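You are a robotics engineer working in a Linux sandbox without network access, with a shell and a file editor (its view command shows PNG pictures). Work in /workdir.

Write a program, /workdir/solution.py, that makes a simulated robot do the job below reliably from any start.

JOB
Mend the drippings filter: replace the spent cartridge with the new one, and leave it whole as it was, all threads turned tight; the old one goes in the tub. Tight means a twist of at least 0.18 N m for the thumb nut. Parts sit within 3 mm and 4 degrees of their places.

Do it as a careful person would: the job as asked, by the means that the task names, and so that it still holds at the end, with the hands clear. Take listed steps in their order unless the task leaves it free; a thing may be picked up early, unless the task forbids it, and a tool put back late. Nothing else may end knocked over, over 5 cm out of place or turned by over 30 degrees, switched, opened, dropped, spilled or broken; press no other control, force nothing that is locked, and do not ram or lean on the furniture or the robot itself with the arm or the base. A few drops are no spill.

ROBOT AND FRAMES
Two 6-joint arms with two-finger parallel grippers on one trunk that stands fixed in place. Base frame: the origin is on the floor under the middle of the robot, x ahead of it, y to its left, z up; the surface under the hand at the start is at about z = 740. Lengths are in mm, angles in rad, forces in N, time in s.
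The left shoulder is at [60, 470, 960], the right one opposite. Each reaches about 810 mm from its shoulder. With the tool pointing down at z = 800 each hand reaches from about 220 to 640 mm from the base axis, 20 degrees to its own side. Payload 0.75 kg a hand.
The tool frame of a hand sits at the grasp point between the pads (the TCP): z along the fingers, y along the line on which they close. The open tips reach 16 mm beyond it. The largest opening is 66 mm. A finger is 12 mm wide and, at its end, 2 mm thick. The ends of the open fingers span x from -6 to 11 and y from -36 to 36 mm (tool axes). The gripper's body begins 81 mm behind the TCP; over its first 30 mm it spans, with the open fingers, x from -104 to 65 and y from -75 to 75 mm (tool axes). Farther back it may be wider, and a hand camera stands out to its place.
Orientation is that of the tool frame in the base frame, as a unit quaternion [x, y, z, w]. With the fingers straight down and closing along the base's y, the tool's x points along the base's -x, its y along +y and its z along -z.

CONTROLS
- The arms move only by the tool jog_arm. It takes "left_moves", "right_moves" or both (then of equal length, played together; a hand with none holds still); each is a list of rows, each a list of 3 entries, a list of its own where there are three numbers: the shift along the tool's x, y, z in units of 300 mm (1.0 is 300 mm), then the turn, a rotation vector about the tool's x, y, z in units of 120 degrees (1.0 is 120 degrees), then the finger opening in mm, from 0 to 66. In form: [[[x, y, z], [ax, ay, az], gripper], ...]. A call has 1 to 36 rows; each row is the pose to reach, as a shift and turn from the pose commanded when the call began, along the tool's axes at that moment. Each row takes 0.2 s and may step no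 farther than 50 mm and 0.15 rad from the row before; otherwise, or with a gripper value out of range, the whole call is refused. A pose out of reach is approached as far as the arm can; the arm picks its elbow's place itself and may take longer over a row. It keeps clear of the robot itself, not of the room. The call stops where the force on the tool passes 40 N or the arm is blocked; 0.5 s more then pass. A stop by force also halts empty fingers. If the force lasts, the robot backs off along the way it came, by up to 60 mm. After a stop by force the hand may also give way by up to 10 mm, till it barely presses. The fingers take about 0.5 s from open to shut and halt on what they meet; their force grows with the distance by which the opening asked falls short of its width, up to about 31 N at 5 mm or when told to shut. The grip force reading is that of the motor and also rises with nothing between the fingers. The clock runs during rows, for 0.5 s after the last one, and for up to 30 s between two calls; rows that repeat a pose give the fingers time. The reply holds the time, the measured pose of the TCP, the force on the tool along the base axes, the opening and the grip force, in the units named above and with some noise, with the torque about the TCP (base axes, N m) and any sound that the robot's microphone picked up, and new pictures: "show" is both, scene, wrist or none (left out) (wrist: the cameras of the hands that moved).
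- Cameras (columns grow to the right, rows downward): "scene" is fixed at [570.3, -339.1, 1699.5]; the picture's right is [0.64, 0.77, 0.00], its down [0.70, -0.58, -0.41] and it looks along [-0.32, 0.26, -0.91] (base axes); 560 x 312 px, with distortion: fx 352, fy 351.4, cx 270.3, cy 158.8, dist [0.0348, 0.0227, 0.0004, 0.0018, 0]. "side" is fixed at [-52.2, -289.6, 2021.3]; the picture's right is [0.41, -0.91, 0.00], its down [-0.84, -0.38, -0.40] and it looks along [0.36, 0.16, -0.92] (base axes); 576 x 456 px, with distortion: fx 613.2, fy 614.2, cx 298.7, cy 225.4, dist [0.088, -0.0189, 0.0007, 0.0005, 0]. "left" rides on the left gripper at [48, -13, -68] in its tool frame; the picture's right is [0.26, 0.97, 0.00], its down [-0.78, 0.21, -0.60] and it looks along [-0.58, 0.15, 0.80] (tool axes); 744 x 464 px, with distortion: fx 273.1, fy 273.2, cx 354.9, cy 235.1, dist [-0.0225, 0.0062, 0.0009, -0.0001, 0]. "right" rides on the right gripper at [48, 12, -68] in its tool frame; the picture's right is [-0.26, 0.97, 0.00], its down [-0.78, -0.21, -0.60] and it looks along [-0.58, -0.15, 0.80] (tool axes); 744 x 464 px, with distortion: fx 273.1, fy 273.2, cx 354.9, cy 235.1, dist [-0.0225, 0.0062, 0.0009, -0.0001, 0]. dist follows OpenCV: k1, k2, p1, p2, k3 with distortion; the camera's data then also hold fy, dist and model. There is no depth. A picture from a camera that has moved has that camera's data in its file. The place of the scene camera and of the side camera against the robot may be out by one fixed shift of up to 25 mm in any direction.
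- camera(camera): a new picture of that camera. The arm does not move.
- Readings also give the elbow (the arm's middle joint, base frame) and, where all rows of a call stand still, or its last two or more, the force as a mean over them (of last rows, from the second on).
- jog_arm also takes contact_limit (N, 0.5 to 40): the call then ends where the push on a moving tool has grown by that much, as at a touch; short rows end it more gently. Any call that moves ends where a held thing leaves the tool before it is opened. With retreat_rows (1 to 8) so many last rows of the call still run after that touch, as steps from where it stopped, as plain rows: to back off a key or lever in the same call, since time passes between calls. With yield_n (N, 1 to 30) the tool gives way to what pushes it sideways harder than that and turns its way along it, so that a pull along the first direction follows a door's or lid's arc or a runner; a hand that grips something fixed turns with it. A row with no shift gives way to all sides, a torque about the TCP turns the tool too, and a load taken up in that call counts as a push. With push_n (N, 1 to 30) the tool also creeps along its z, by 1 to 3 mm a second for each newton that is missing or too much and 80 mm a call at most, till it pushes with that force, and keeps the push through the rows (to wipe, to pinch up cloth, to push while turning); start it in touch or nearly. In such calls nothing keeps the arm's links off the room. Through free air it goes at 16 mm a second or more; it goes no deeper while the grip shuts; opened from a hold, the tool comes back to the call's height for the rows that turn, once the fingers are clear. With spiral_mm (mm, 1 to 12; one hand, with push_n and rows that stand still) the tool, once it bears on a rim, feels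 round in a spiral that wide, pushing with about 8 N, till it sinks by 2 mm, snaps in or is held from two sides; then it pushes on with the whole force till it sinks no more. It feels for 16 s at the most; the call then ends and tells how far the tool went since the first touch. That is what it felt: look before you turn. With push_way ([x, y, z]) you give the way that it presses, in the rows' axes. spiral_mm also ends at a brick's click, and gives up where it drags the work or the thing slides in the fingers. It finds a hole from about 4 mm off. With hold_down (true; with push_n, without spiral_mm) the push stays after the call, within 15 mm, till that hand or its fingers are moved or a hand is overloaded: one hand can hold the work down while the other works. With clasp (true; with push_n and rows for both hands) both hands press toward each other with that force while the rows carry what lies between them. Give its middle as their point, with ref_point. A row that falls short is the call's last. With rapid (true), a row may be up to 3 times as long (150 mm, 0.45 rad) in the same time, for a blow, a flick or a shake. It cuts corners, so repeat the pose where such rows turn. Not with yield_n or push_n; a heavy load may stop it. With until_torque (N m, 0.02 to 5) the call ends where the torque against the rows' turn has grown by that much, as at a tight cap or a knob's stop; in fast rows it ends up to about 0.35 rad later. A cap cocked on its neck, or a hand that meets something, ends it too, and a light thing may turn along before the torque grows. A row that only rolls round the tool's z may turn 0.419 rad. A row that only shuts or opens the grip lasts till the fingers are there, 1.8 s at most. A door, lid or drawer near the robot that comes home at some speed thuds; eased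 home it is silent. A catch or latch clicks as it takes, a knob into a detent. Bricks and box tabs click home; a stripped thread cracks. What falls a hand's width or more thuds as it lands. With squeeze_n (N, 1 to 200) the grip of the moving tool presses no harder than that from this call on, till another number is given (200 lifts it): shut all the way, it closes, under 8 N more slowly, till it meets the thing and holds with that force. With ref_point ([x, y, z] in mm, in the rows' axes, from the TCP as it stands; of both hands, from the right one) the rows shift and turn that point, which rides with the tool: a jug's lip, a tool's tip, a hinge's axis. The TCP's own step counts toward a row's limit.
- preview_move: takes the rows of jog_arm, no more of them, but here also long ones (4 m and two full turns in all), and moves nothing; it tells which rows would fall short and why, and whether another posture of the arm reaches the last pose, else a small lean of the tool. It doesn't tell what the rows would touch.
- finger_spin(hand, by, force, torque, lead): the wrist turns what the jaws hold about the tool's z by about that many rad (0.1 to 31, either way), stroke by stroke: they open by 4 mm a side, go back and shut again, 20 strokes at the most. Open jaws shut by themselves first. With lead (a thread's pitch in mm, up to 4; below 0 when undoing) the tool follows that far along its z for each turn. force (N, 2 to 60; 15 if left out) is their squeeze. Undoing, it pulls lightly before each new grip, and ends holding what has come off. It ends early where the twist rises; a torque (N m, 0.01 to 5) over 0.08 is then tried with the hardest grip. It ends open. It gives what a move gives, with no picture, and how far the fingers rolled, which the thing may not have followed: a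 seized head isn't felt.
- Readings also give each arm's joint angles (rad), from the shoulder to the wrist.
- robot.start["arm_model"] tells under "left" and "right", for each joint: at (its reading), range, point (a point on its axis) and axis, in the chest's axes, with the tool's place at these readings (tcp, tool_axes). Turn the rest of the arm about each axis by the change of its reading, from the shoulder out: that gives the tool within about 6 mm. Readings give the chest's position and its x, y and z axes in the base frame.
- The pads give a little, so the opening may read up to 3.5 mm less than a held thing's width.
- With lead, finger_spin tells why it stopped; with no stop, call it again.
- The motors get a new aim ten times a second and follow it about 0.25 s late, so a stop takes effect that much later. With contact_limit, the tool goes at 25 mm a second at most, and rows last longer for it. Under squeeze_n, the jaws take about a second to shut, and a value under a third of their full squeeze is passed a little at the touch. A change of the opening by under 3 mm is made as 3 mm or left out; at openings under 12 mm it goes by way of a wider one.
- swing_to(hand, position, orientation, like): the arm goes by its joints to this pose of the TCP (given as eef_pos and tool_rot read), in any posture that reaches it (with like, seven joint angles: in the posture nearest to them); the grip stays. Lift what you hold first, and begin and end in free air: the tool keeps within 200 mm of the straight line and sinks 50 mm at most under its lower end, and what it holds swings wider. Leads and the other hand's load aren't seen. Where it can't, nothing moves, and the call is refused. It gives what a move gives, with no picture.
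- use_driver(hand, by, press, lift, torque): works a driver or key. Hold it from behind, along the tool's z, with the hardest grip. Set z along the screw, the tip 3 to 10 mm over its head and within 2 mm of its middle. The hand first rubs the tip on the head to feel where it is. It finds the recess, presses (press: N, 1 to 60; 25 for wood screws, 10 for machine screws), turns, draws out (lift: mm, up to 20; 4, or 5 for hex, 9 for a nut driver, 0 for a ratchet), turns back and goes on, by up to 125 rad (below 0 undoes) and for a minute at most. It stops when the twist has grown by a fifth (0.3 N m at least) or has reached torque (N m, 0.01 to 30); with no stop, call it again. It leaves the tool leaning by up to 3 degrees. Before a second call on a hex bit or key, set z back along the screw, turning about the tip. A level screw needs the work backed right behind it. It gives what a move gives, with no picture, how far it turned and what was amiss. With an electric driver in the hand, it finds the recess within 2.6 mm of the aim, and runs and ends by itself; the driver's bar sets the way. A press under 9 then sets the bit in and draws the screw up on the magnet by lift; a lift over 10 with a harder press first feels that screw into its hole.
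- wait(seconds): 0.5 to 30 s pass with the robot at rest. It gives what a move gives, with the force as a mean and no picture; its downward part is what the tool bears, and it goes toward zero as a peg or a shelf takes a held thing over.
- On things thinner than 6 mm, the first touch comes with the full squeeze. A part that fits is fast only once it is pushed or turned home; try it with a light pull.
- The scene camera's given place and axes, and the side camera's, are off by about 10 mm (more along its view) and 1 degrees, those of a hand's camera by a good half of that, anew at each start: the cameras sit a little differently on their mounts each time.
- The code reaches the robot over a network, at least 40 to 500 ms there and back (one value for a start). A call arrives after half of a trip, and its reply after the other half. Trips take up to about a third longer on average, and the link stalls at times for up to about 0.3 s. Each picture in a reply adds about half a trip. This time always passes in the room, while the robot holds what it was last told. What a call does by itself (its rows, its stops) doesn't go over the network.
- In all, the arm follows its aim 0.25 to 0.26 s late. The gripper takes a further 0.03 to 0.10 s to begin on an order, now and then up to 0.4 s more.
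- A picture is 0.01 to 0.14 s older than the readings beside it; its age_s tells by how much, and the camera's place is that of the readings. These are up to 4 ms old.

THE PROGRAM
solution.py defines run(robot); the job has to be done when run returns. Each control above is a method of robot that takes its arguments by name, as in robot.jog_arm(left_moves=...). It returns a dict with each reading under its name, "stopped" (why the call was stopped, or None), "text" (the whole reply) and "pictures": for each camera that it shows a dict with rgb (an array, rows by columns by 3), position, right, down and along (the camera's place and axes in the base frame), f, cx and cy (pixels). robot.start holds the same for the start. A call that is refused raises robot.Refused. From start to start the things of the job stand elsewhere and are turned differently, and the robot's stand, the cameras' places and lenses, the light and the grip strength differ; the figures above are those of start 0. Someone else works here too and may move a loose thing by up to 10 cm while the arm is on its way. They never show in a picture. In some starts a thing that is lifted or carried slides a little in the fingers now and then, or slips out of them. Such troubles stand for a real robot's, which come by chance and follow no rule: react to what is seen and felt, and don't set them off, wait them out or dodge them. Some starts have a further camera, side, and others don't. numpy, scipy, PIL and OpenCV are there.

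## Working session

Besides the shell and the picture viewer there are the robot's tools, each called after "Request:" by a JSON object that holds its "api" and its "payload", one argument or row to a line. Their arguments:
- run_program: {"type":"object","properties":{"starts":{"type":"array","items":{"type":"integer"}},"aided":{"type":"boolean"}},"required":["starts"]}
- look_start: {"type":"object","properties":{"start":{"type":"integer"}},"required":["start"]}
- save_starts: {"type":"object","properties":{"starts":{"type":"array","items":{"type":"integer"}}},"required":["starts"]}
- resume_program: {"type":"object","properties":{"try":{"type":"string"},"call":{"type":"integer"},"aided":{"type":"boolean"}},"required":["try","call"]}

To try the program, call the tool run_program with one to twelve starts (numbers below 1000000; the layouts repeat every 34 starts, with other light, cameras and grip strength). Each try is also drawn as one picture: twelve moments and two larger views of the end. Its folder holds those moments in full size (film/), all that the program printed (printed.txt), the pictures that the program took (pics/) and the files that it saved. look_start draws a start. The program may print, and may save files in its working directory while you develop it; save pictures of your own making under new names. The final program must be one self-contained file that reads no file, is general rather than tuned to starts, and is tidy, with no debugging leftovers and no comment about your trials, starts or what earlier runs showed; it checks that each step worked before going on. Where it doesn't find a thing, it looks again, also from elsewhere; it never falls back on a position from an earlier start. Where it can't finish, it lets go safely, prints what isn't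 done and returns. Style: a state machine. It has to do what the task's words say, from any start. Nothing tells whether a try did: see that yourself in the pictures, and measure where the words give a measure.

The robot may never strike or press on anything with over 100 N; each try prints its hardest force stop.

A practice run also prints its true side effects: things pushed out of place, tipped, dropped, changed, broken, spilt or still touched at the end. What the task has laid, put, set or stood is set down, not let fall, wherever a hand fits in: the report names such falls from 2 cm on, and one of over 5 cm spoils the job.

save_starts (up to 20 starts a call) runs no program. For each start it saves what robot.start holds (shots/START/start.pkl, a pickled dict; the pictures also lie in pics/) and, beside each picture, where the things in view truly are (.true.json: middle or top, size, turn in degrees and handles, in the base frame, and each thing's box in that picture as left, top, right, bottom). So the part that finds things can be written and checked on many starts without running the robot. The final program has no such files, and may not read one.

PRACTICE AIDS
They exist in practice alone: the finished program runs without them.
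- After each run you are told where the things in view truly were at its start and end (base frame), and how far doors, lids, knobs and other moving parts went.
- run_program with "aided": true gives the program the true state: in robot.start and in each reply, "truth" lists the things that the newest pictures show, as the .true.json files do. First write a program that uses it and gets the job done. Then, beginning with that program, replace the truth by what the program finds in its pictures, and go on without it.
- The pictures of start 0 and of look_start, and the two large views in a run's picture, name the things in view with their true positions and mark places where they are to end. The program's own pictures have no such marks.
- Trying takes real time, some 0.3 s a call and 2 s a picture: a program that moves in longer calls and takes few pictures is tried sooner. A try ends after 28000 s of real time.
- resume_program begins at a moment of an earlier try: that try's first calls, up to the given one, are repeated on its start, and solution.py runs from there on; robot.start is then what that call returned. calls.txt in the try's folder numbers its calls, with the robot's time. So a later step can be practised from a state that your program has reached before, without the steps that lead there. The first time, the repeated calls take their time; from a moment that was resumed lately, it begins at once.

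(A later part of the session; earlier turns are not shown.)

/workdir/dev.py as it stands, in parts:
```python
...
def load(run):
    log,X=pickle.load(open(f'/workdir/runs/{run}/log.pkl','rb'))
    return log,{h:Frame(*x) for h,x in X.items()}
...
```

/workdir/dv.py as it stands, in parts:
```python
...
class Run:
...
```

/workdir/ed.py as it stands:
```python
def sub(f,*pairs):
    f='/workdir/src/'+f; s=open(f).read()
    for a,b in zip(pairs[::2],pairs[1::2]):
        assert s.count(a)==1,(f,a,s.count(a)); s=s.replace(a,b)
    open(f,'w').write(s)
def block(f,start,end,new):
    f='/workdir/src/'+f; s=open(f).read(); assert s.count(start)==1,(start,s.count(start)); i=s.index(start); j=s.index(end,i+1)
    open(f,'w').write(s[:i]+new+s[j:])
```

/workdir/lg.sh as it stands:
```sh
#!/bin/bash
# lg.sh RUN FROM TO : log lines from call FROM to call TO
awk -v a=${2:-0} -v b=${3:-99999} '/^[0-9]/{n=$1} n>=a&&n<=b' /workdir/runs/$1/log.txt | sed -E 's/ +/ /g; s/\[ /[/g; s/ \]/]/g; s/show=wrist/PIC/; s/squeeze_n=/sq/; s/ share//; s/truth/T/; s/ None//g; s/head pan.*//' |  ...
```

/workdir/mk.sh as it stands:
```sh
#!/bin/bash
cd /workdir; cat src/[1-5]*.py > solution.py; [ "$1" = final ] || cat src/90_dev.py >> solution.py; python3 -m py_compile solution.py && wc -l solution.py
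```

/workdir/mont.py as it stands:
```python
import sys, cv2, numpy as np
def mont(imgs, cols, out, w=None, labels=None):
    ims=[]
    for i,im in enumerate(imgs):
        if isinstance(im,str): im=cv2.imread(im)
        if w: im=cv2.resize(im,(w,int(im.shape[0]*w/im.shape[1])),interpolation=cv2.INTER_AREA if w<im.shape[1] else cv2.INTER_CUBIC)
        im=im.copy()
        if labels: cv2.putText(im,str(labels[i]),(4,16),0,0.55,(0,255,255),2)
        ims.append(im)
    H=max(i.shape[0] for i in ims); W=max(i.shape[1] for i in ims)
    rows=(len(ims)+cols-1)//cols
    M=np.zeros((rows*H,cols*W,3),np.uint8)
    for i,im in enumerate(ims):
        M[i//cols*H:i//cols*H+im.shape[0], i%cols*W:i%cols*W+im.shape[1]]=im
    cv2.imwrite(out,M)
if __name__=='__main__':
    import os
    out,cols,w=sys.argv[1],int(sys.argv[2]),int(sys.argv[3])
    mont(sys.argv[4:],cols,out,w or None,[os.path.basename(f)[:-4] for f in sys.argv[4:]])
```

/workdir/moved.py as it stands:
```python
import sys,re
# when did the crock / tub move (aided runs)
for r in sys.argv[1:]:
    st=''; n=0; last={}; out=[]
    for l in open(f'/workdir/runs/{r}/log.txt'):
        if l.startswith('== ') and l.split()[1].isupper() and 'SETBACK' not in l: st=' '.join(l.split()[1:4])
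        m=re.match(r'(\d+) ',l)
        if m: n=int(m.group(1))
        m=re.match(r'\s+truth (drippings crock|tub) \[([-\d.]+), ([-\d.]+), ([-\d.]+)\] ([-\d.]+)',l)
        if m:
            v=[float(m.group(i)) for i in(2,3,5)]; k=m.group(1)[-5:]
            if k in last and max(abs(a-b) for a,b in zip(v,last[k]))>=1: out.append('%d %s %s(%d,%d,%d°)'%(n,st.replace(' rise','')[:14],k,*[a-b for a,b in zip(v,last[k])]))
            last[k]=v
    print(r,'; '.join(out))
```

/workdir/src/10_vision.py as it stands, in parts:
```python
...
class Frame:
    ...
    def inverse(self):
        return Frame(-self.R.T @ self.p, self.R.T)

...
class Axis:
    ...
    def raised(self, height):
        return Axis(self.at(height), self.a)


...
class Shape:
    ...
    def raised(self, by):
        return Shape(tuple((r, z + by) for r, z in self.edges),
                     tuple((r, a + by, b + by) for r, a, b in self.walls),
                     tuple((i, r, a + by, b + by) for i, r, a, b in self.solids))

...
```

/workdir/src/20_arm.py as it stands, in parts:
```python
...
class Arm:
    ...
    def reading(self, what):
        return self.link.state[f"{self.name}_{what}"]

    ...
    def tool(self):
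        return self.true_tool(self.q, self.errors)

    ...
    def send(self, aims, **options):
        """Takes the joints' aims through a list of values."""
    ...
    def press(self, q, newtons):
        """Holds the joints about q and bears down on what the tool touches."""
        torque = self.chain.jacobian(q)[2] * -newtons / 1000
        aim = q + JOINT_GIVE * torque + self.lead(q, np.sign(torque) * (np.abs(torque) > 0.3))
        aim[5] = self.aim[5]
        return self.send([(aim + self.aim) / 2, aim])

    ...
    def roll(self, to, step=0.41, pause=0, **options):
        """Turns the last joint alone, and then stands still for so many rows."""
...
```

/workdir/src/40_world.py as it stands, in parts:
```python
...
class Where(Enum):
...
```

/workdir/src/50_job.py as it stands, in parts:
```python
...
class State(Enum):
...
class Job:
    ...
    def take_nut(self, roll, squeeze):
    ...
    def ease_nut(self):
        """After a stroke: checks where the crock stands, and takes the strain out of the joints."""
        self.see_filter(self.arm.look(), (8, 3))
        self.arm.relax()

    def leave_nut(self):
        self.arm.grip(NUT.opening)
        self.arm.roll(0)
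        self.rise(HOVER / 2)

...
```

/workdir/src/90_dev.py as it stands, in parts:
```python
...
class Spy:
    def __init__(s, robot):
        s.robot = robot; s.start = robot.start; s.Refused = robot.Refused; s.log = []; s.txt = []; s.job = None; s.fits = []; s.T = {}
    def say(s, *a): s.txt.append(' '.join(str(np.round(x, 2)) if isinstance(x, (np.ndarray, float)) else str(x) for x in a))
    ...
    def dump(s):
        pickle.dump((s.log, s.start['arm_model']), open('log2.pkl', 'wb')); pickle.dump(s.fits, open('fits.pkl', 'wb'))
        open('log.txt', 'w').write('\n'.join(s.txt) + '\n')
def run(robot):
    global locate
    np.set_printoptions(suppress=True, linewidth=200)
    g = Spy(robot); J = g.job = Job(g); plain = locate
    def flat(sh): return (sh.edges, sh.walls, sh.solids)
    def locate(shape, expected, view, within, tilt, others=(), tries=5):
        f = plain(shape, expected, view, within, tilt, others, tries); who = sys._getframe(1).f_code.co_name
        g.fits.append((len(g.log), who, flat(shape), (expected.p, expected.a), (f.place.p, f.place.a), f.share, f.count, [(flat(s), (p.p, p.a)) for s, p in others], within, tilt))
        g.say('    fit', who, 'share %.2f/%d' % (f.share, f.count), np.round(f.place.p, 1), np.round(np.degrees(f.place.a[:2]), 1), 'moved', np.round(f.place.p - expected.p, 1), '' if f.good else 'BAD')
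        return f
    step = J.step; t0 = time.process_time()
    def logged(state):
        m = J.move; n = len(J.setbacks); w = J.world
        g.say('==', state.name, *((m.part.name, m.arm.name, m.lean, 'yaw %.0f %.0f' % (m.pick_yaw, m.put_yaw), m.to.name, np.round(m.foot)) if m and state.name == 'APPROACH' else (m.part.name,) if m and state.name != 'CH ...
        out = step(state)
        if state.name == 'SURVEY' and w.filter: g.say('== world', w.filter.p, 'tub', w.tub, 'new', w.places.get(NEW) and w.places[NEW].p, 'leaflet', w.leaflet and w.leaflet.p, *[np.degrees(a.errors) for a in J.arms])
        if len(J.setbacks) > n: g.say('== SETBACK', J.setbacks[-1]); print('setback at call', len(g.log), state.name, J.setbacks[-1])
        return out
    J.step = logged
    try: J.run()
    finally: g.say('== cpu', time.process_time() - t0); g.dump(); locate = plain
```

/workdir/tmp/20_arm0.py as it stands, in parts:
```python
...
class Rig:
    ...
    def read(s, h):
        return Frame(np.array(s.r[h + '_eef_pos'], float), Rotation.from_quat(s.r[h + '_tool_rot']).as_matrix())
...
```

```bash
cd /workdir && python3 moved.py 026_start{2,3,6,8,9} | cut -c1-700; ./lg.sh 026_start3 440 492 112 | grep -v -E "fit scan|T (new|clamp|hopper|strainer|filter lid|spent)" | awk '!/sq200.*gap 3[78]/' | head -70
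```

```text
026_start2 122 UNSCREW thumb  crock(0,0,1°); 229 RELEASE spent  tub(1,1,0°); 383 TIGHTEN thumb  crock(-1,1,-1°); 468 TIGHTEN thumb  crock(-1,0,0°); 490 TIGHTEN thumb  crock(-6,5,-5°); 512 TIGHTEN thumb  crock(-3,1,-5°)
026_start3 76 GRASP hopper s crock(0,1,0°); 237 RELEASE spent  tub(1,0,0°); 399 TIGHTEN thumb  crock(-1,0,0°); 428 TIGHTEN thumb  crock(0,0,-1°); 484 TIGHTEN thumb  crock(-2,3,0°); 489 TIGHTEN thumb  crock(4,9,3°); 505 SEARCH thumb n crock(14,8,-1°); 541 TIGHTEN thumb  crock(0,0,-1°); 546 TIGHTEN thumb  crock(-1,0,0°)
026_start6 148 UNSCREW thumb  crock(-1,0,0°); 236 RELEASE spent  tub(1,1,0°); 263 RELEASE new ca crock(1,0,0°); 317 TIGHTEN thumb  crock(-1,0,0°); 414 TIGHTEN thumb  crock(-1,2,1°); 427 APPROACH thumb crock(-3,-16,17°); 501 TIGHTEN thumb  crock(-3,0,-3°); 524 TIGHTEN thumb  crock(-6,1,-6°)
026_start8 231 RELEASE spent  tub(2,2,0°); 439 TIGHTEN thumb  crock(-1,-2,-1°); 453 TIGHTEN thumb  crock(-6,2,6°); 481 TIGHTEN thumb  crock(0,-1,0°); 513 TIGHTEN thumb  crock(-1,-1,0°)
026_start9 99 UNSCREW thumb  crock(0,1,0°); 125 UNSCREW thumb  crock(0,-1,0°); 464 TIGHTEN thumb  crock(9,2,-17°); 516 TIGHTEN thumb  crock(1,12,0°); 570 TIGHTEN thumb  crock(-1,0,0°); 575 TIGHTEN thumb  crock(0,0,-1°)
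440 l 1 PIC t 680.8 [401.7 41.3 887.] [-0.6 -0.6] F [0 -1 13] Tz 0.15 roll 2.13 gap 25.0 
 T thumb nut [411.0, 48.0, 887.0] -79.0 0
 fit see_filter 0.63/297 [401.6 42.6 826.8] [0.5 0.9] moved [-1.4 0.3 -0.5] 
441 l 1 t 681.9 [401.7 41. 886.9] [-0.7 -0.6] F [-2 0 0] Tz 0.11 roll 2.13 gap 25.0 
443 l 2 t 684.1 [401.6 41.6 887.6] [-0.6 -0.4] F [-1 0 -1] Tz -0.07 roll 2.61 gap 37.8 
444 l 3 t 685.3 [401.3 43.3 897.2] [-0.1 0.4] F [-1 1 -5] Tz -0.03 roll 2.63 gap 37.8 
445 l 2 sq16 t 686.7 [401.5 42.9 899.6] [0. 0.2] F [-2 4 -6] Tz -0.04 roll 2.63 gap 27.5 
446 l 2 t 687.7 [401.7 43. 899.4] [0.1 0.2] F [2 -3 11] Tz 0.02 roll 2.63 gap 27.5 
447 l 21 until_torque=0.1 t 688.7 [401.6 44.3 897.6] [-0.1 0.5] F [-5 6 0] Tz -0.25 roll 2.51 gap 27.8 stopped i
448 l 2 sq200 t 689.7 [401.7 44.2 897.5] [-0.1 0.4] F [11 -12 7] Tz -0.2 roll 2.52 gap 27.2 
449 l 2 t 690.7 [401.8 44.5 897.4] [-0.1 0.4] F [7 -7 20] Tz -0.24 roll 2.52 gap 27.2 
450 l 4 t 692.0 [402. 44.7 897.1] [-0. 0.4] F [8 -9 21] Tz 0.16 roll 2.48 gap 27.2 
451 l 4 t 693.4 [401.9 45.2 896.1] [-0.2 0.5] F [5 -6 18] Tz 0.02 roll 2.42 gap 26.9 
452 l 4 t 694.8 [402.2 45.4 895.8] [-0.2 0.5] F [-1 3 16] Tz 0.16 roll 2.37 gap 26.6 
453 l 4 t 696.2 [402.3 45.4 895.1] [-0.1 0.5] F [7 -7 18] Tz 0.25 roll 2.31 gap 26.6 
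454 l 4 t 697.6 [402.4 45.8 894.6] [-0.4 0.5] F [-2 3 14] Tz 0.34 roll 2.26 gap 26.9 
455 l 4 t 698.9 [402.6 45.8 894.3] [-0.3 0.6] F [10 -11 22] Tz 0.4 roll 2.23 gap 26.9 
456 l 4 t 700.3 [402.6 45.9 894.3] [-0.3 0.6] F [3 -1 16] Tz 0.44 roll 2.20 gap 26.9 
457 l 4 t 701.7 [403. 45.9 893.6] [-0.3 0.7] F [-4 5 12] Tz 0.36 roll 2.17 gap 26.9 
458 l 4 t 703.1 [403.2 45.9 893.1] [-0.2 0.7] F [11 -10 20] Tz 0.33 roll 2.13 gap 26.9 
459 l 4 t 704.5 [403.3 46. 893.2] [-0.3 0.7] F [-4 6 13] Tz 0.35 roll 2.11 gap 26.9 
460 l 4 t 705.8 [403.6 45.8 892.6] [-0.3 0.6] F [9 -10 21] Tz 0.31 roll 2.07 gap 27.2 
461 l 4 t 707.2 [403.5 46.1 892.4] [-0.2 0.5] F [-3 4 11] Tz 0.34 roll 2.04 gap 27.2 
462 l 4 t 708.6 [403.6 46.3 892.2] [-0.2 0.6] F [2 1 12] Tz 0.25 roll 2.02 gap 27.2 
463 l 1 PIC t 709.4 [403.6 46.3 892.2] [-0.2 0.6] F [2 0 13] Tz 0.26 roll 2.01 gap 27.2 
 T thumb nut [411.0, 48.0, 887.0] -83.0 0
 fit see_filter 0.63/284 [401.3 42.5 826.8] [0.3 1.] moved [-0.3 -0.1 0.] 
464 l 1 t 710.4 [403.5 46. 892.4] [-0.1 0.5] F [-5 5 0] Tz 0.19 roll 2.01 gap 27.2 
466 l 2 t 712.6 [403.5 45.7 892.1] [-0. 0.4] F [5 -7 1] Tz 0.01 roll 2.61 gap 38.1 
467 l 1 t 713.4 [402.1 42.2 898.5] [-0.1 -0.] F [0 2 -6] Tz -0.08 roll 2.63 gap 38.1 
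468 l 2 sq16 t 714.8 [401.8 41.4 898.9] [-0. -0.1] F [-1 3 -5] Tz -0.03 roll 2.63 gap 27.2 
469 l 2 t 715.8 [402.1 41.6 897.8] [0.1 -0.2] F [1 -1 13] Tz 0.05 roll 2.64 gap 27.2 
470 l 21 until_torque=0.1 t 716.7 [403.3 40.9 897.4] [0.4 -0.4] F [-3 3 0] Tz -0.05 roll 2.60 gap 26.6 stopped i
471 l 2 sq200 t 717.7 [403.6 40.9 897.3] [0.4 -0.5] F [7 -8 1] Tz 0.0 roll 2.60 gap 26.2 
472 l 2 t 718.6 [403.9 41.1 897.1] [0.5 -0.5] F [15 -18 22] Tz 0.0 roll 2.60 gap 26.2 
473 l 4 t 720.0 [403.4 41.1 896.8] [0.5 -0.6] F [3 -4 16] Tz 0.18 roll 2.57 gap 26.2 
474 l 4 t 721.4 [402. 40.2 896.2] [0.3 -0.6] F [6 -8 17] Tz 0.26 roll 2.50 gap 26.2 
475 l 4 t 722.8 [401.5 40.2 895.1] [0.2 -0.7] F [12 -17 19] Tz 0.18 roll 2.44 gap 26.2 
476 l 4 t 724.2 [400.8 40. 894.6] [0.1 -0.7] F [9 -12 19] Tz 0.28 roll 2.39 gap 26.2 
477 l 4 t 725.6 [400.5 39.9 894.4] [0. -0.7] F [7 -10 18] Tz 0.24 roll 2.36 gap 25.9 
478 l 4 t 727.0 [400.3 39.5 894.1] [0.1 -0.7] F [7 -12 18] Tz 0.42 roll 2.31 gap 26.2 
479 l 4 t 728.3 [400. 39.3 894.] [0.1 -0.7] F [5 -8 16] Tz 0.38 roll 2.28 gap 26.2 
480 l 4 t 729.7 [399.4 39.1 893.6] [0. -0.6] F [-4 2 13] Tz 0.39 roll 2.25 gap 26.2 
481 l 4 t 731.1 [399. 38.7 893.4] [0. -0.6] F [-3 0 13] Tz 0.17 roll 2.20 gap 25.9 
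482 l 4 t 732.5 [398.3 38.2 892.8] [-0. -0.5] F [-4 1 12] Tz 0.14 roll 2.14 gap 25.3 
483 l 4 t 733.8 [396.8 37.4 892.2] [-0.3 -0.4] F [3 -8 12] Tz 0.0 roll 2.08 gap 25.0 
484 l 1 PIC t 735.1 [396.7 37.1 891.9] [-0.2 -0.4] F [9 -15 18] Tz 0.01 roll 2.07 gap 24.3 
 T drippings crock [409.0, 51.0, 816.0] -83.0 0
 T thumb nut [409.0, 51.0, 887.0] -87.0 0
 fit see_filter 0.61/309 [399.5 44.9 826.9] [1.3 0.] moved [-1.8 2.4 0.1] 
485 l 1 t 736.2 [396.6 37. 891.8] [-0.2 -0.5] F [10 -12 3] Tz -0.03 roll 2.06 gap 24.3 
486 l 2 sq200 t 737.4 [395.9 37.7 890.8] [-0.4 -0.3] F [6 -7 1] Tz 0.01 roll 2.06 gap 42.2 
487 l 6 t 739.2 [394.5 38.7 890.] [-0.7 -0.] F [-1 2 -1] Tz 0.02 roll 0.02 gap 42.2 
488 l 3 t 740.4 [390.7 42.2 900.2] [-2. 1.3] F [-8 9 -19] Tz 0.0 roll 0.01 gap 42.2 
489 l 1 PIC t 741.1 [390.8 42.1 900.4] [-2. 1.3] F [-7 10 -18] Tz 0.0 roll 0.01 gap 42.2 
 T drippings crock [413.0, 60.0, 823.0] -80.0 8
 T thumb nut [405.0, 53.0, 894.0] -83.0 8
 fit see_filter 0.30/331 [403. 53.4 828.6] [0.4 -0.9] moved [3.5 8.5 1.7] BAD
== SETBACK the filter isn't where it was
== CHOOSE rise 0.0
== SEARCH thumb nut rise 0.0
490 l 5 t 743.1 [392.2 40.5 967.] [-1.6 0.9] F [17 -21 -21] Tz -0.03 roll 0.02 gap 42.2 
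491 l 11 t 743.9 [391.9 40.1 957.8] [-2.3 1.6] F [1 1 -12] Tz -0.01 roll 0.02 gap 65.9 stopped in row 1 (left ha
== SETBACK stopped in row 1 (left hand): the arm was blocked (hand on something outside); the commanded pose is 
== RECOVER thumb nut rise 0.0
492 l 1 t 744.7 [390.6 39.5 957.3] [-2.5 1.5] F [0 -1 -11] Tz 0.01 roll 0.02 gap 65.9 stops so far: 1
```

```bash
cd /workdir && cat > tmp/e4.py <<'EOF'
import sys; sys.path.insert(0,'/workdir')
from ed import *
sub('90_dev.py','''    step = J.step; t0''','''    if RESUME: first = restore(J, g, *RESUME)
    step = J.step; t0''',
'''        out = step(state)
''','''        g.snaps.append((len(g.log), state.name, snapshot(J)))
        out = step(state)
''','''    try: J.run()
''','''    try:
        if RESUME and EXPERIMENT: EXPERIMENT(J, g)
        elif RESUME:
            while first is not State.DONE: first = J.step(first)
        else: J.run()
''','s.fits = []; s.T = {}','s.fits = []; s.T = {}; s.snaps = []',
'''        open('log.txt', 'w')''','''        pickle.dump(s.snaps, open('snaps.pkl', 'wb'))
        open('log.txt', 'w')''',
'''def run(robot):
''','''RESUME = EXPERIMENT = None
def plainly(x):
    if isinstance(x, Part): return ('#part', x.name)
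    if isinstance(x, Where): return ('#where', x.name)
    if isinstance(x, Arm): return ('#arm', x.name)
    if isinstance(x, (Frame, Axis, Move)): return ('#' + type(x).__name__, {k: plainly(v) for k, v in vars(x).items()})
    if isinstance(x, dict): return ('#dict', [(plainly(k), plainly(v)) for k, v in x.items()])
    if isinstance(x, list): return [plainly(v) for v in x]
    return x.copy() if isinstance(x, np.ndarray) and x.size < 1000 else x
def revive(x, J):
    if isinstance(x, list): return [revive(v, J) for v in x]
    if not (isinstance(x, tuple) and x and isinstance(x[0], str) and x[0][:1] == '#'): return x
    k, v = x[0][1:], x[1]
    if k == 'part': return [p for p in ASSEMBLY + (SPENT,) if p.name == v][0]
    if k == 'where': return Where[v]
    if k == 'arm': return [a for a in J.arms if a.name == v][0]
    if k == 'dict': return {revive(a, J): revive(b, J) for a, b in v}
    return globals()[k](**{a: revive(b, J) for a, b in v.items()})
def snapshot(J):
    return plainly([{k: v for k, v in vars(o).items() if k not in ('link', 'chain', 'arms', 'world', 'step')} for o in (J, J.world, *J.arms)])
def restore(J, g, name, call, state=None):
    n, first, snap = [s for s in pickle.loads(SNAPS[name]) if s[0] == call and state in (None, s[1])][-1 if state else 0]
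    for o, d in zip((J, J.world, *J.arms), revive(snap, J)): vars(o).update(d)
    return State[first]
def run(robot):
''')
EOF
python3 tmp/e4.py; cat > rs.sh <<'EOF'
#!/bin/bash
# rs.sh RUN CALL [STATE] [experiment.py] : build a solution that resumes from a snapshot
cd /workdir; ./mk.sh >/dev/null
python3 - "$@" <<'PY'
import sys,pickle,zlib,base64
run,call=sys.argv[1],int(sys.argv[2]); st=sys.argv[3] if len(sys.argv)>3 and sys.argv[3]!='-' else None
S=[s for s in pickle.load(open(f'/workdir/runs/{run}/snaps.pkl','rb')) if s[0]==call]; print([s[1] for s in S])
b=base64.b64encode(zlib.compress(pickle.dumps(S))).decode()
open('/workdir/solution.py','a').write(f"\nimport zlib,base64\nSNAPS={{'r':zlib.decompress(base64.b64decode('{b}'))}}\nRESUME=('r',{call},{st!r})\n"+(open(sys.argv[4]).read() if len(sys.argv)>4 else ''))
PY
EOF
chmod +x rs.sh; grep -n "== TIGHTEN" -B3 runs/026_start3/log.txt | grep -E "^[0-9]+-[0-9]+ " | head -2 | cut -c1-60;  ./lg.sh 026_start3 392 412 112 | grep -v -E "fit |T (new|clamp|hopper|strainer|filter lid|spent)"; for r in 026_start{2,3,4,6,8,9,10}; do grep -E "truth (thumb nut|drippings crock)" runs/$r/log.txt | awk '/crock/{c=$7} /nut/{if($6=="887.0]") printf "%d ", ($7-c+540)%360-180} END{print ""}'; done
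```

```text
608-338 l 1 show=wrist t 524.1 [405.9  38.8 918.7] [-0.8  0.
859-511 l 1 show=wrist t 771.7 [422.5  58.5 910.7] [-0.4  0.
392 l 1 PIC t 610.2 [402.5 42.1 898.7] [-0.2 0.2] F [10 -13 14] Tz 0.05 roll -2.59 gap 26.9 
 T thumb nut [412.0, 48.0, 888.0] 32.0 0
393 l 1 t 611.4 [402.3 41.9 898.8] [-0.1 0.2] F [-3 2 -2] Tz 0.04 roll -2.59 gap 26.9 
394 l 2 sq200 t 612.6 [402.9 41.4 899.8] [0. 0.] F [-9 11 -4] Tz 0.01 roll -2.60 gap 37.8 
395 l 13 t 615.8 [403.1 41.7 899.7] [0.1 0.1] F [2 -2 -1] Tz -0.02 roll 2.59 gap 37.8 
396 l 2 sq16 t 617.2 [402.6 42.2 900.1] [-0.1 0.3] F [3 -3 2] Tz -0.01 roll 2.60 gap 27.2 
397 l 2 t 618.2 [402.6 42.3 900.1] [-0.1 0.3] F [1 -3 12] Tz 0.0 roll 2.60 gap 27.2 
398 l 21 until_torque=0.1 t 623.0 [402. 42.1 897.8] [-0.2 0.3] F [-5 4 7] Tz 0.05 roll -2.59 gap 26.9 
399 l 1 PIC t 623.7 [402. 42.2 897.8] [-0.2 0.3] F [-5 5 8] Tz 0.05 roll -2.60 gap 26.9 
 T drippings crock [411.0, 48.0, 816.0] -82.0 0
 T thumb nut [411.0, 48.0, 888.0] 90.0 0
400 l 1 t 624.8 [401.8 42.1 897.8] [-0.2 0.3] F [-2 0 0] Tz 0.01 roll -2.60 gap 26.9 
401 l 2 sq200 t 625.9 [402.2 42.2 898.] [-0.2 0.2] F [-2 0 -2] Tz 0.03 roll -2.60 gap 37.8 
402 l 13 t 629.1 [402.9 42. 897.] [0. 0.2] F [9 -11 2] Tz 0.01 roll 2.59 gap 37.8 
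403 l 1 t 630.1 [401.8 41.2 899.] [-0.2 -0.2] F [3 -3 -4] Tz -0.03 roll 2.59 gap 37.8 
404 l 2 sq16 t 631.5 [402.6 40.6 901.4] [0.1 -0.5] F [8 -11 0] Tz 0.03 roll 2.59 gap 26.9 
405 l 2 t 633.0 [402.9 40.6 901.2] [0.2 -0.6] F [1 -2 12] Tz 0.0 roll 2.59 gap 26.9 
406 l 21 until_torque=0.1 t 637.6 [401. 42.7 899.5] [-0.3 -0.1] F [-4 5 0] Tz -0.22 roll 0.38 gap 26.9 stopped i
407 l 2 sq200 t 638.6 [401. 42.7 899.5] [-0.3 -0.1] F [-5 6 0] Tz -0.21 roll 0.38 gap 26.6 
408 l 2 t 639.8 [401.2 43. 899.3] [-0.1 -0.3] F [5 -5 21] Tz -0.05 roll 0.40 gap 26.6 
409 l 4 t 641.2 [401.2 43. 899.1] [-0. -0.3] F [13 -14 24] Tz 0.09 roll 0.35 gap 26.6 
410 l 4 t 642.6 [401.2 43.2 899.2] [0. -0.3] F [14 -14 24] Tz 0.07 roll 0.29 gap 26.6 
411 l 4 t 644.0 [401.2 43.2 899.1] [0. -0.3] F [3 -2 20] Tz 0.13 roll 0.24 gap 26.6 
412 l 4 t 645.3 [401.3 43.4 899.1] [-0.1 -0.4] F [1 -2 18] Tz 0.16 roll 0.17 gap 26.6 
0 58 55 52 51 49 45 40 
0 0 6 4 0 -4 -3 -5 -7 -7 
0 53 49 
0 45 45 44 42 38 35 33 
0 71 55 54 53 50 48 
0 1 0 -3 18 13 -5 
0 2 
```

```bash
cd /workdir && cat > fake.py <<'EOF'
# fake.py RUN CALL : make a snapshot (nut on the rod, arm over it) for runs without one
exec(open('dv.py').read())
run,call=sys.argv[1],int(sys.argv[2]); R=Run(run); name,h,st,arms=R.log[call-1]; nxt=R.log[call][3]
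f=[f for f in R.fits if f['call']<=call and f['who']=='see_filter'][-1]['place']
D=lambda d:('#dict',list(d.items()))
A=[D(dict(errors=arms[n][0],mount=('#Frame',dict(p=arms[n][1],R=arms[n][2])),friction=nxt[n][3],aim=nxt[n][5],opening=arms[n][4])) for n in('left','right')]
W=D(dict(filter=('#Axis',dict(p=f.p,a=f.a)),rise=float(sys.argv[3]),where=('#dict',[(('#part',p.name),('#where','FILTER')) for p in(NEW,DISC,NUT)])))
J=D(dict(arm=('#arm',h),move=('#Move',dict(part=('#part',NUT.name),arm=('#arm',h),lean=0,pick_yaw=0,to=('#where','FILTER'),foot=f.p,put_yaw=0))))
pickle.dump([(call,'TIGHTEN',[J,W]+A)],open(R.dir+'/snaps.pkl','wb'))
EOF
cat > x1.py <<'EOF'
def EXPERIMENT(J, g):
    global SPIN_HEIGHT
    arm, w = J.arm, J.world
    def yaw():
        r = arm.send([arm.aim], show='wrist'); T = {t['name']: t for t in r['truth'] if 'centre' in t}
        c = T['drippings crock']; return (T['thumb nut']['yaw'] - c['yaw'] + 540) % 360 - 180, c['yaw'], c['centre'][:2]
    def rep(tag):
        tz = arm.reading('ft_torque')[2]; d = arm.tool.inverse() @ w.filter.raised(52)
        g.say('#', tag, 'roll %.0f Tz %.2f gap %.1f' % (np.degrees(arm.undo * arm.q[5]), tz, arm.gap), 'nut in tool', np.round(d.p, 1), *yaw())
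    SPIN_HEIGHT = 17
    arm.press(J.take_nut(STROKE, 16), 6); r = arm.roll(-STROKE, 0.25, until_torque=0.1); rep('stop'); w.rise = 0; J.ease_nut()
    for SPIN_HEIGHT, push in ((19.5, 4), (16.5, 4), (13.5, 4), (19.5, 0)):
        q = J.take_nut(0.0, 200); rep('grip %s %s' % (SPIN_HEIGHT, push))
        arm.press(q, 8); arm.roll(0.75, 0.05, pause=2); rep('undone'); J.ease_nut()
        q = J.take_nut(0.75, 200); arm.press(q, push); rep('regrip')
        for k in range(13):
            arm.roll(arm.rolled - 0.085, 0.045, pause=3); rep('  ')
        J.ease_nut()
    J.leave_nut()
EOF
python3 fake.py 026_start3 400 0.5 && ./rs.sh 026_start3 400 - x1.py
```

```text
['TIGHTEN']
```

Request:
{"api": "resume_program", "payload": {
  "try": "026_start3",
  "call": 400,
  "aided": true
}}

```text
start 3: the program ran to its end; ended at 856 s after 197 calls; force stops 0; side effects: none; picture: runs/027_start3/film.png
truly, at the start (base frame, mm): drippings crock middle [412.0, 47.0, 816.0], turned -82.0 degrees; new cartridge middle [379.0, -171.0, 757.0], turned -40.0 degrees; hopper sleeve middle [412.0, 47.0, 875.0], turned -82.0 degrees; strainer basket middle [412.0, 47.0, 918.0], turned -82.0 degrees; filter lid middle [412.0, 47.0, 945.0], turned -82.0 degrees; scrap top [358.0, -333.0, 744.0], turned -125.0 degrees; kit label middle [347.0, 650.0, 815.0], turned -90.0 degrees; label feeder middle [373.0, 650.0, 777.0], turned -90.0 degrees; green box right inner wall middle [304.0, 808.0, 741.0], turned to 0.0 degrees (shut 90.0, open 0.0); green box right wall top middle [304.0, 843.0, 741.0], turned to 0.0 degrees (shut 90.0, open 0.0); green box right outer wall middle [304.0, 879.0, 741.0], turned to 0.0 degrees (shut 90.0, open 0.0); green box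 right back ear middle [401.0, 885.0, 741.0], turned to 0.0 degrees (shut 90.0, open 0.0); green box right front ear middle [206.0, 885.0, 741.0], turned to -0.0 degrees (shut 90.0, open 0.0); tub middle [358.0, -333.0, 760.0], turned -125.0 degrees; green box right lid wing middle [501.0, 899.0, 741.0], turned to 0.0 degrees (shut 90.0, open 0.0)
truly, at the end (base frame, mm): drippings crock middle [415.0, 50.0, 816.0], turned -92.0 degrees; red seal disc middle [415.0, 50.0, 831.0], turned -92.0 degrees; new cartridge middle [415.0, 51.0, 851.0], turned 32.0 degrees; clamp disc middle [415.0, 50.0, 874.0], turned -94.0 degrees; hopper sleeve middle [396.0, 384.0, 795.0], turned -109.0 degrees; strainer basket middle [398.0, 220.0, 754.0], turned -30.0 degrees; filter lid middle [544.0, 320.0, 759.0], turned -51.0 degrees; thumb nut middle [415.0, 50.0, 887.0], turned -54.0 degrees; spent cartridge middle [351.0, -325.0, 761.0], turned 178.0 degrees; scrap top [359.0, -333.0, 744.0], turned -125.0 degrees; drippings filter leaflet middle [677.0, 7.0, 873.0], turned -83.0 degrees; tub middle [359.0, -333.0, 760.0], turned -125.0 degrees
truly, parts that move: green box right inner wall turns from 90 (shut) to 0 (open) degrees: 0 at the start, 0 to 0 on the way, 0 at the end; green box right wall top turns from 90 (shut) to 0 (open) degrees: 0 at the start, 0 to 0 on the way, 0 at the end; green box right outer wall turns from 90 (shut) to 0 (open) degrees: 0 at the start, 0 to 0 on the way, 0 at the end; green box right back ear turns from 90 (shut) to 0 (open) degrees: 0 at the start, 0 to 0 on the way, 0 at the end; green box right front ear turns from 90 (shut) to 0 (open) degrees: -0 at the start, -0 to -0 on the way, -0 at the end; green box right lid wing turns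 from 90 (shut) to 0 (open) degrees: 0 at the start, 0 to 0 on the way, 0 at the end
```

```bash
cd /workdir && grep "^#" runs/027_start3/log.txt | sed -E 's/ +/ /g; s/nut in tool//; s/\.0\b//g; s/roll //; s/Tz //; s/gap //; s/\[ /[/; s/ \]/]/; s/^# //'
```

```text
stop 32 -0.19 26.9  [0.5 -1.4 14.2] 52 -82 [411, 48]
grip 19.5 4 2 0.02 26.6  [-3.4 1.1 19.8] 52 -82 [411, 49]
undone 43 -0.08 26.6  [-3.1 -0.6 19.4] 92 -82 [411, 49]
regrip 43 0.02 26.6  [-1.3 0.2 18.6] 92 -82 [411, 49]
39 0.13 26.6  [-1.1 0.4 18.5] 88 -82 [411, 49]
34 0.08 26.6  [-1.1 0.5 18.5] 83 -82 [411, 49]
29 0.04 26.6  [-1.1 0.5 18.5] 78 -82 [411, 49]
24 0.10 26.6  [-1. 0.7 18.4] 74 -82 [411, 49]
20 0.08 26.6  [-1.2 0.7 18.4] 69 -82 [411, 49]
15 0.07 26.6  [-0.9 0.8 18.4] 64 -82 [411, 49]
10 0.14 26.6  [-1. 0.8 18.3] 59 -82 [411, 49]
5 0.09 26.6  [-1. 1. 18.3] 54 -82 [411, 49]
-0 0.04 26.6  [-0.8 0.9 18.2] 49 -82 [411, 49]
-5 0.09 26.6  [-0.7 1. 18.2] 45 -82 [411, 49]
-9 0.24 26.6  [-0.8 1.1 18.2] 41 -83 [411, 49]
-14 0.14 26.6  [-0.6 1.1 18.1] 36 -83 [411, 49]
-19 0.15 26.6  [-0.5 1.2 18.1] 31 -83 [411, 49]
grip 16.5 4 0 -0.10 27.2  [-1.2 0.8 16.] 31 -83 [411, 49]
undone 43 -0.07 26.9  [-1.3 -0.3 15.8] 74 -83 [411, 49]
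regrip 44 0.08 26.9  [-1. 0.3 14.8] 74 -83 [411, 49]
39 0.06 26.9  [-1. 0.3 14.8] 69 -83 [411, 49]
34 0.06 26.9  [-1. 0.4 14.8] 64 -83 [411, 49]
29 0.04 26.9  [-1. 0.5 14.6] 59 -83 [411, 49]
25 0.12 26.9  [-1. 0.5 14.7] 55 -83 [411, 49]
20 0.09 26.9  [-1. 0.8 14.7] 50 -83 [411, 49]
15 0.13 26.9  [-1. 0.9 14.7] 45 -83 [411, 49]
10 0.16 26.9  [-0.9 1. 14.6] 40 -83 [411, 49]
5 0.22 26.9  [-0.9 1. 14.6] 35 -83 [411, 49]
1 0.25 26.9  [-0.9 1. 14.5] 31 -83 [411, 49]
-4 0.32 26.9  [-0.8 1.1 14.5] 26 -83 [411, 49]
-9 0.36 27.2  [-0.9 1. 14.4] 23 -83 [411, 49]
-14 0.31 27.2  [-1.6 1. 14.2] 23 -83 [411, 49]
-19 0.14 26.6  [-2.5 0.9 14.1] 23 -83 [411, 49]
grip 13.5 4 -0 0.07 26.6  [-1.1 0.9 14.2] 22 -83 [411, 49]
undone 43 -0.06 26.6  [-1.8 -0.7 13.5] 62 -83 [411, 49]
regrip 43 -0.05 25.3  [-1.2 0.4 12.3] 63 -83 [411, 49]
39 0.12 25.3  [-1.3 0.4 12.2] 59 -83 [411, 49]
34 0.11 25  [-1.3 0.5 12.] 54 -83 [411, 49]
29 0.17 25  [-1.2 0.4 11.9] 50 -83 [411, 49]
24 0.16 25  [-1.3 0.5 11.6] 45 -83 [411, 49]
19 0.14 25  [-1. 0.5 11.3] 40 -83 [411, 49]
14 0.18 25  [-1. 0.6 11.1] 36 -83 [411, 49]
10 0.21 25  [-1. 0.5 11.] 31 -83 [411, 49]
5 0.20 25  [-0.8 0.6 10.8] 27 -83 [411, 49]
0 0.34 25  [-1.3 1. 10.4] 25 -83 [411, 49]
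-5 0.42 25  [-1.3 1.1 9.9] 22 -83 [411, 49]
-9 0.33 25  [-1.3 1. 8.9] 22 -83 [411, 49]
-15 0.19 25  [-1.4 1. 8.3] 21 -83 [411, 49]
-20 0.19 25  [-1.5 1.1 8.4] 16 -83 [411, 49]
grip 19.5 0 -0 0.02 26.9  [-0.9 0.7 19.5] 16 -83 [411, 49]
undone 43 -0.10 26.6  [-1.1 -0.5 19.3] 60 -83 [410, 49]
regrip 43 0.00 26.6  [-2.3 0.2 19.7] 60 -83 [410, 50]
39 0.24 26.6  [-2.6 0.4 19.8] 59 -83 [410, 50]
35 0.43 26.6  [-2. 0.5 19.8] 58 -83 [410, 50]
30 0.40 26.6  [-2.4 0.7 19.8] 56 -84 [410, 50]
25 0.20 26.6  [-2. 0.8 19.7] 51 -84 [410, 50]
20 0.44 26.9  [-2.9 0.6 19.7] 51 -85 [410, 50]
15 0.39 26.9  [-2.7 0.4 19.6] 48 -86 [411, 50]
10 0.32 26.9  [-2.9 0.2 19.3] 44 -86 [411, 50]
5 0.37 26.9  [-2.8 0.1 19.4] 41 -87 [411, 51]
1 0.39 27.2  [-2.6 -0.2 19.5] 39 -88 [412, 51]
-5 0.23 26.9  [-3. -1.4 19.5] 38 -89 [413, 51]
-10 0.21 26.2  [-3.8 -2. 19.6] 38 -90 [413, 51]
-14 0.29 26.2  [-4.4 -2.3 19.7] 37 -90 [414, 50]
-19 0.33 26.2  [-4.7 -2.6 19.6] 38 -92 [415, 50]
```

```bash
cd /workdir && awk '/truth clamp disc/{d=$7} /truth new cartridge/{c=$7} /truth red seal/{s=$8} /^#/{n++; if(n<6||n%3==0||$2=="undone"||$2=="grip") printf "%s nut %s d %s c %s| ", ($2=="roll"?"":$2), $(NF-3), d, c}' runs/027_start3/log.txt | sed 's/\.0//g'; echo; grep -i -E "crack|click|thud|sound" runs/02[5-7]*/log.txt | cut -c1-30,100-260 | head -8;  ./lg.sh 027_start3 150 172 105 | grep -v -E "fit |T |PIC"
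```

```text
stop nut 52 d -85 c 41| grip nut 52 d -85 c 41| undone nut 92 d -85 c 41| regrip nut 92 d -85 c 41|  nut 88 d -85 c 41|  nut 83 d -85 c 41|  nut 69 d -85 c 41|  nut 54 d -85 c 41|  nut 41 d -85 c 41| grip nut 31 d -85 c 41| undone nut 74 d -85 c 41|  nut 69 d -85 c 41|  nut 55 d -85 c 41|  nut 40 d -85 c 41|  nut 26 d -85 c 41|  nut 23 d -85 c 41| grip nut 22 d -85 c 40| undone nut 62 d -85 c 41| regrip nut 63 d -85 c 41|  nut 50 d -85 c 41|  nut 36 d -85 c 41|  nut 25 d -85 c 40|  nut 21 d -85 c 40| grip nut 16 d -86 c 40| undone nut 60 d -85 c 40|  nut 58 d -86 c 40|  nut 51 d -87 c 39|  nut 41 d -89 c 37|  nut 38 d -92 c 34| 
150 l 2 sq200 t 800.8 [401.6 44.2 886.9] [-0.2 0.3] F [11 -13 5] Tz 0.02 roll -0.35 gap 37.8 
151 l 1 t 801.5 [400.7 45.3 887.4] [-0.5 0.5] F [-2 4 -1] Tz -0.02 roll -0.00 gap 37.8 
152 l 3 t 802.7 [400.7 41.9 898.4] [-0.1 0.1] F [0 0 -6] Tz -0.03 roll 0.01 gap 37.8 
153 l 1 t 803.5 [401.6 43. 898.6] [0.1 0.3] F [2 -3 0] Tz 0.05 roll -0.00 gap 37.8 
154 l 2 sq200 t 804.7 [401.6 43.1 898.6] [0.1 0.4] F [3 -7 1] Tz 0.02 roll -0.00 gap 26.9 
# grip 19.5 0 roll -0 Tz 0.02 gap 26.9 nut in tool [-0.9 0.7 19.5] 16.0 -83.0 [411.0, 49.0]
156 l 2 t 806.5 [401.7 43.3 898.5] [0.1 0.4] F [2 -4 15] Tz -0.1 roll -0.01 gap 26.6 
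157 l 18 t 810.7 [401.7 43.5 898.4] [0.1 0.4] F [7 -10 16] Tz -0.1 roll 0.74 gap 26.6 
# undone roll 43 Tz -0.10 gap 26.6 nut in tool [-1.1 -0.5 19.3] 60.0 -83.0 [410.0, 49.0]
160 l 1 t 813.4 [401.5 43.5 898.8] [-0. 0.4] F [-12 14 -2] Tz -0.1 roll 0.74 gap 26.6 
161 l 2 sq200 t 814.6 [402.1 42.8 898.6] [0.1 0.2] F [3 -4 2] Tz -0.05 roll 0.75 gap 37.8 
162 l 1 t 815.4 [402.2 42.9 898.6] [0.1 0.2] F [6 -8 2] Tz 0.01 roll 0.75 gap 37.8 
163 l 1 t 816.1 [401.1 44.7 898.1] [-0.3 0.7] F [-5 4 -2] Tz 0.01 roll 0.75 gap 37.8 
164 l 2 sq200 t 817.3 [400.4 43.9 898.4] [-0.3 0.6] F [0 -5 0] Tz 0.01 roll 0.75 gap 26.6 
165 l 2 t 818.3 [400.4 43.7 898.4] [-0.2 0.5] F [-7 6 0] Tz 0.0 roll 0.75 gap 26.6 
# regrip roll 43 Tz 0.00 gap 26.6 nut in tool [-2.3 0.2 19.7] 60.0 -83.0 [410.0, 50.0]
167 l 5 t 820.7 [400.1 43.7 898.5] [-0.4 0.6] F [2 -5 0] Tz 0.24 roll 0.68 gap 26.6 
# roll 39 Tz 0.24 gap 26.6 nut in tool [-2.6 0.4 19.8] 59.0 -83.0 [410.0, 50.0]
169 l 5 t 823.1 [400.7 43.7 898.5] [-0.5 0.5] F [3 -4 1] Tz 0.43 roll 0.61 gap 26.6 
# roll 35 Tz 0.43 gap 26.6 nut in tool [-2. 0.5 19.8] 58.0 -83.0 [410.0, 50.0]
171 l 5 t 825.5 [400.3 43.8 898.5] [-0.6 0.5] F [2 -2 1] Tz 0.4 roll 0.52 gap 26.6 
# roll 30 Tz 0.40 gap 26.6 nut in tool [-2.4 0.7 19.8] 56.0 -84.0 [410.0, 50.0]
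```

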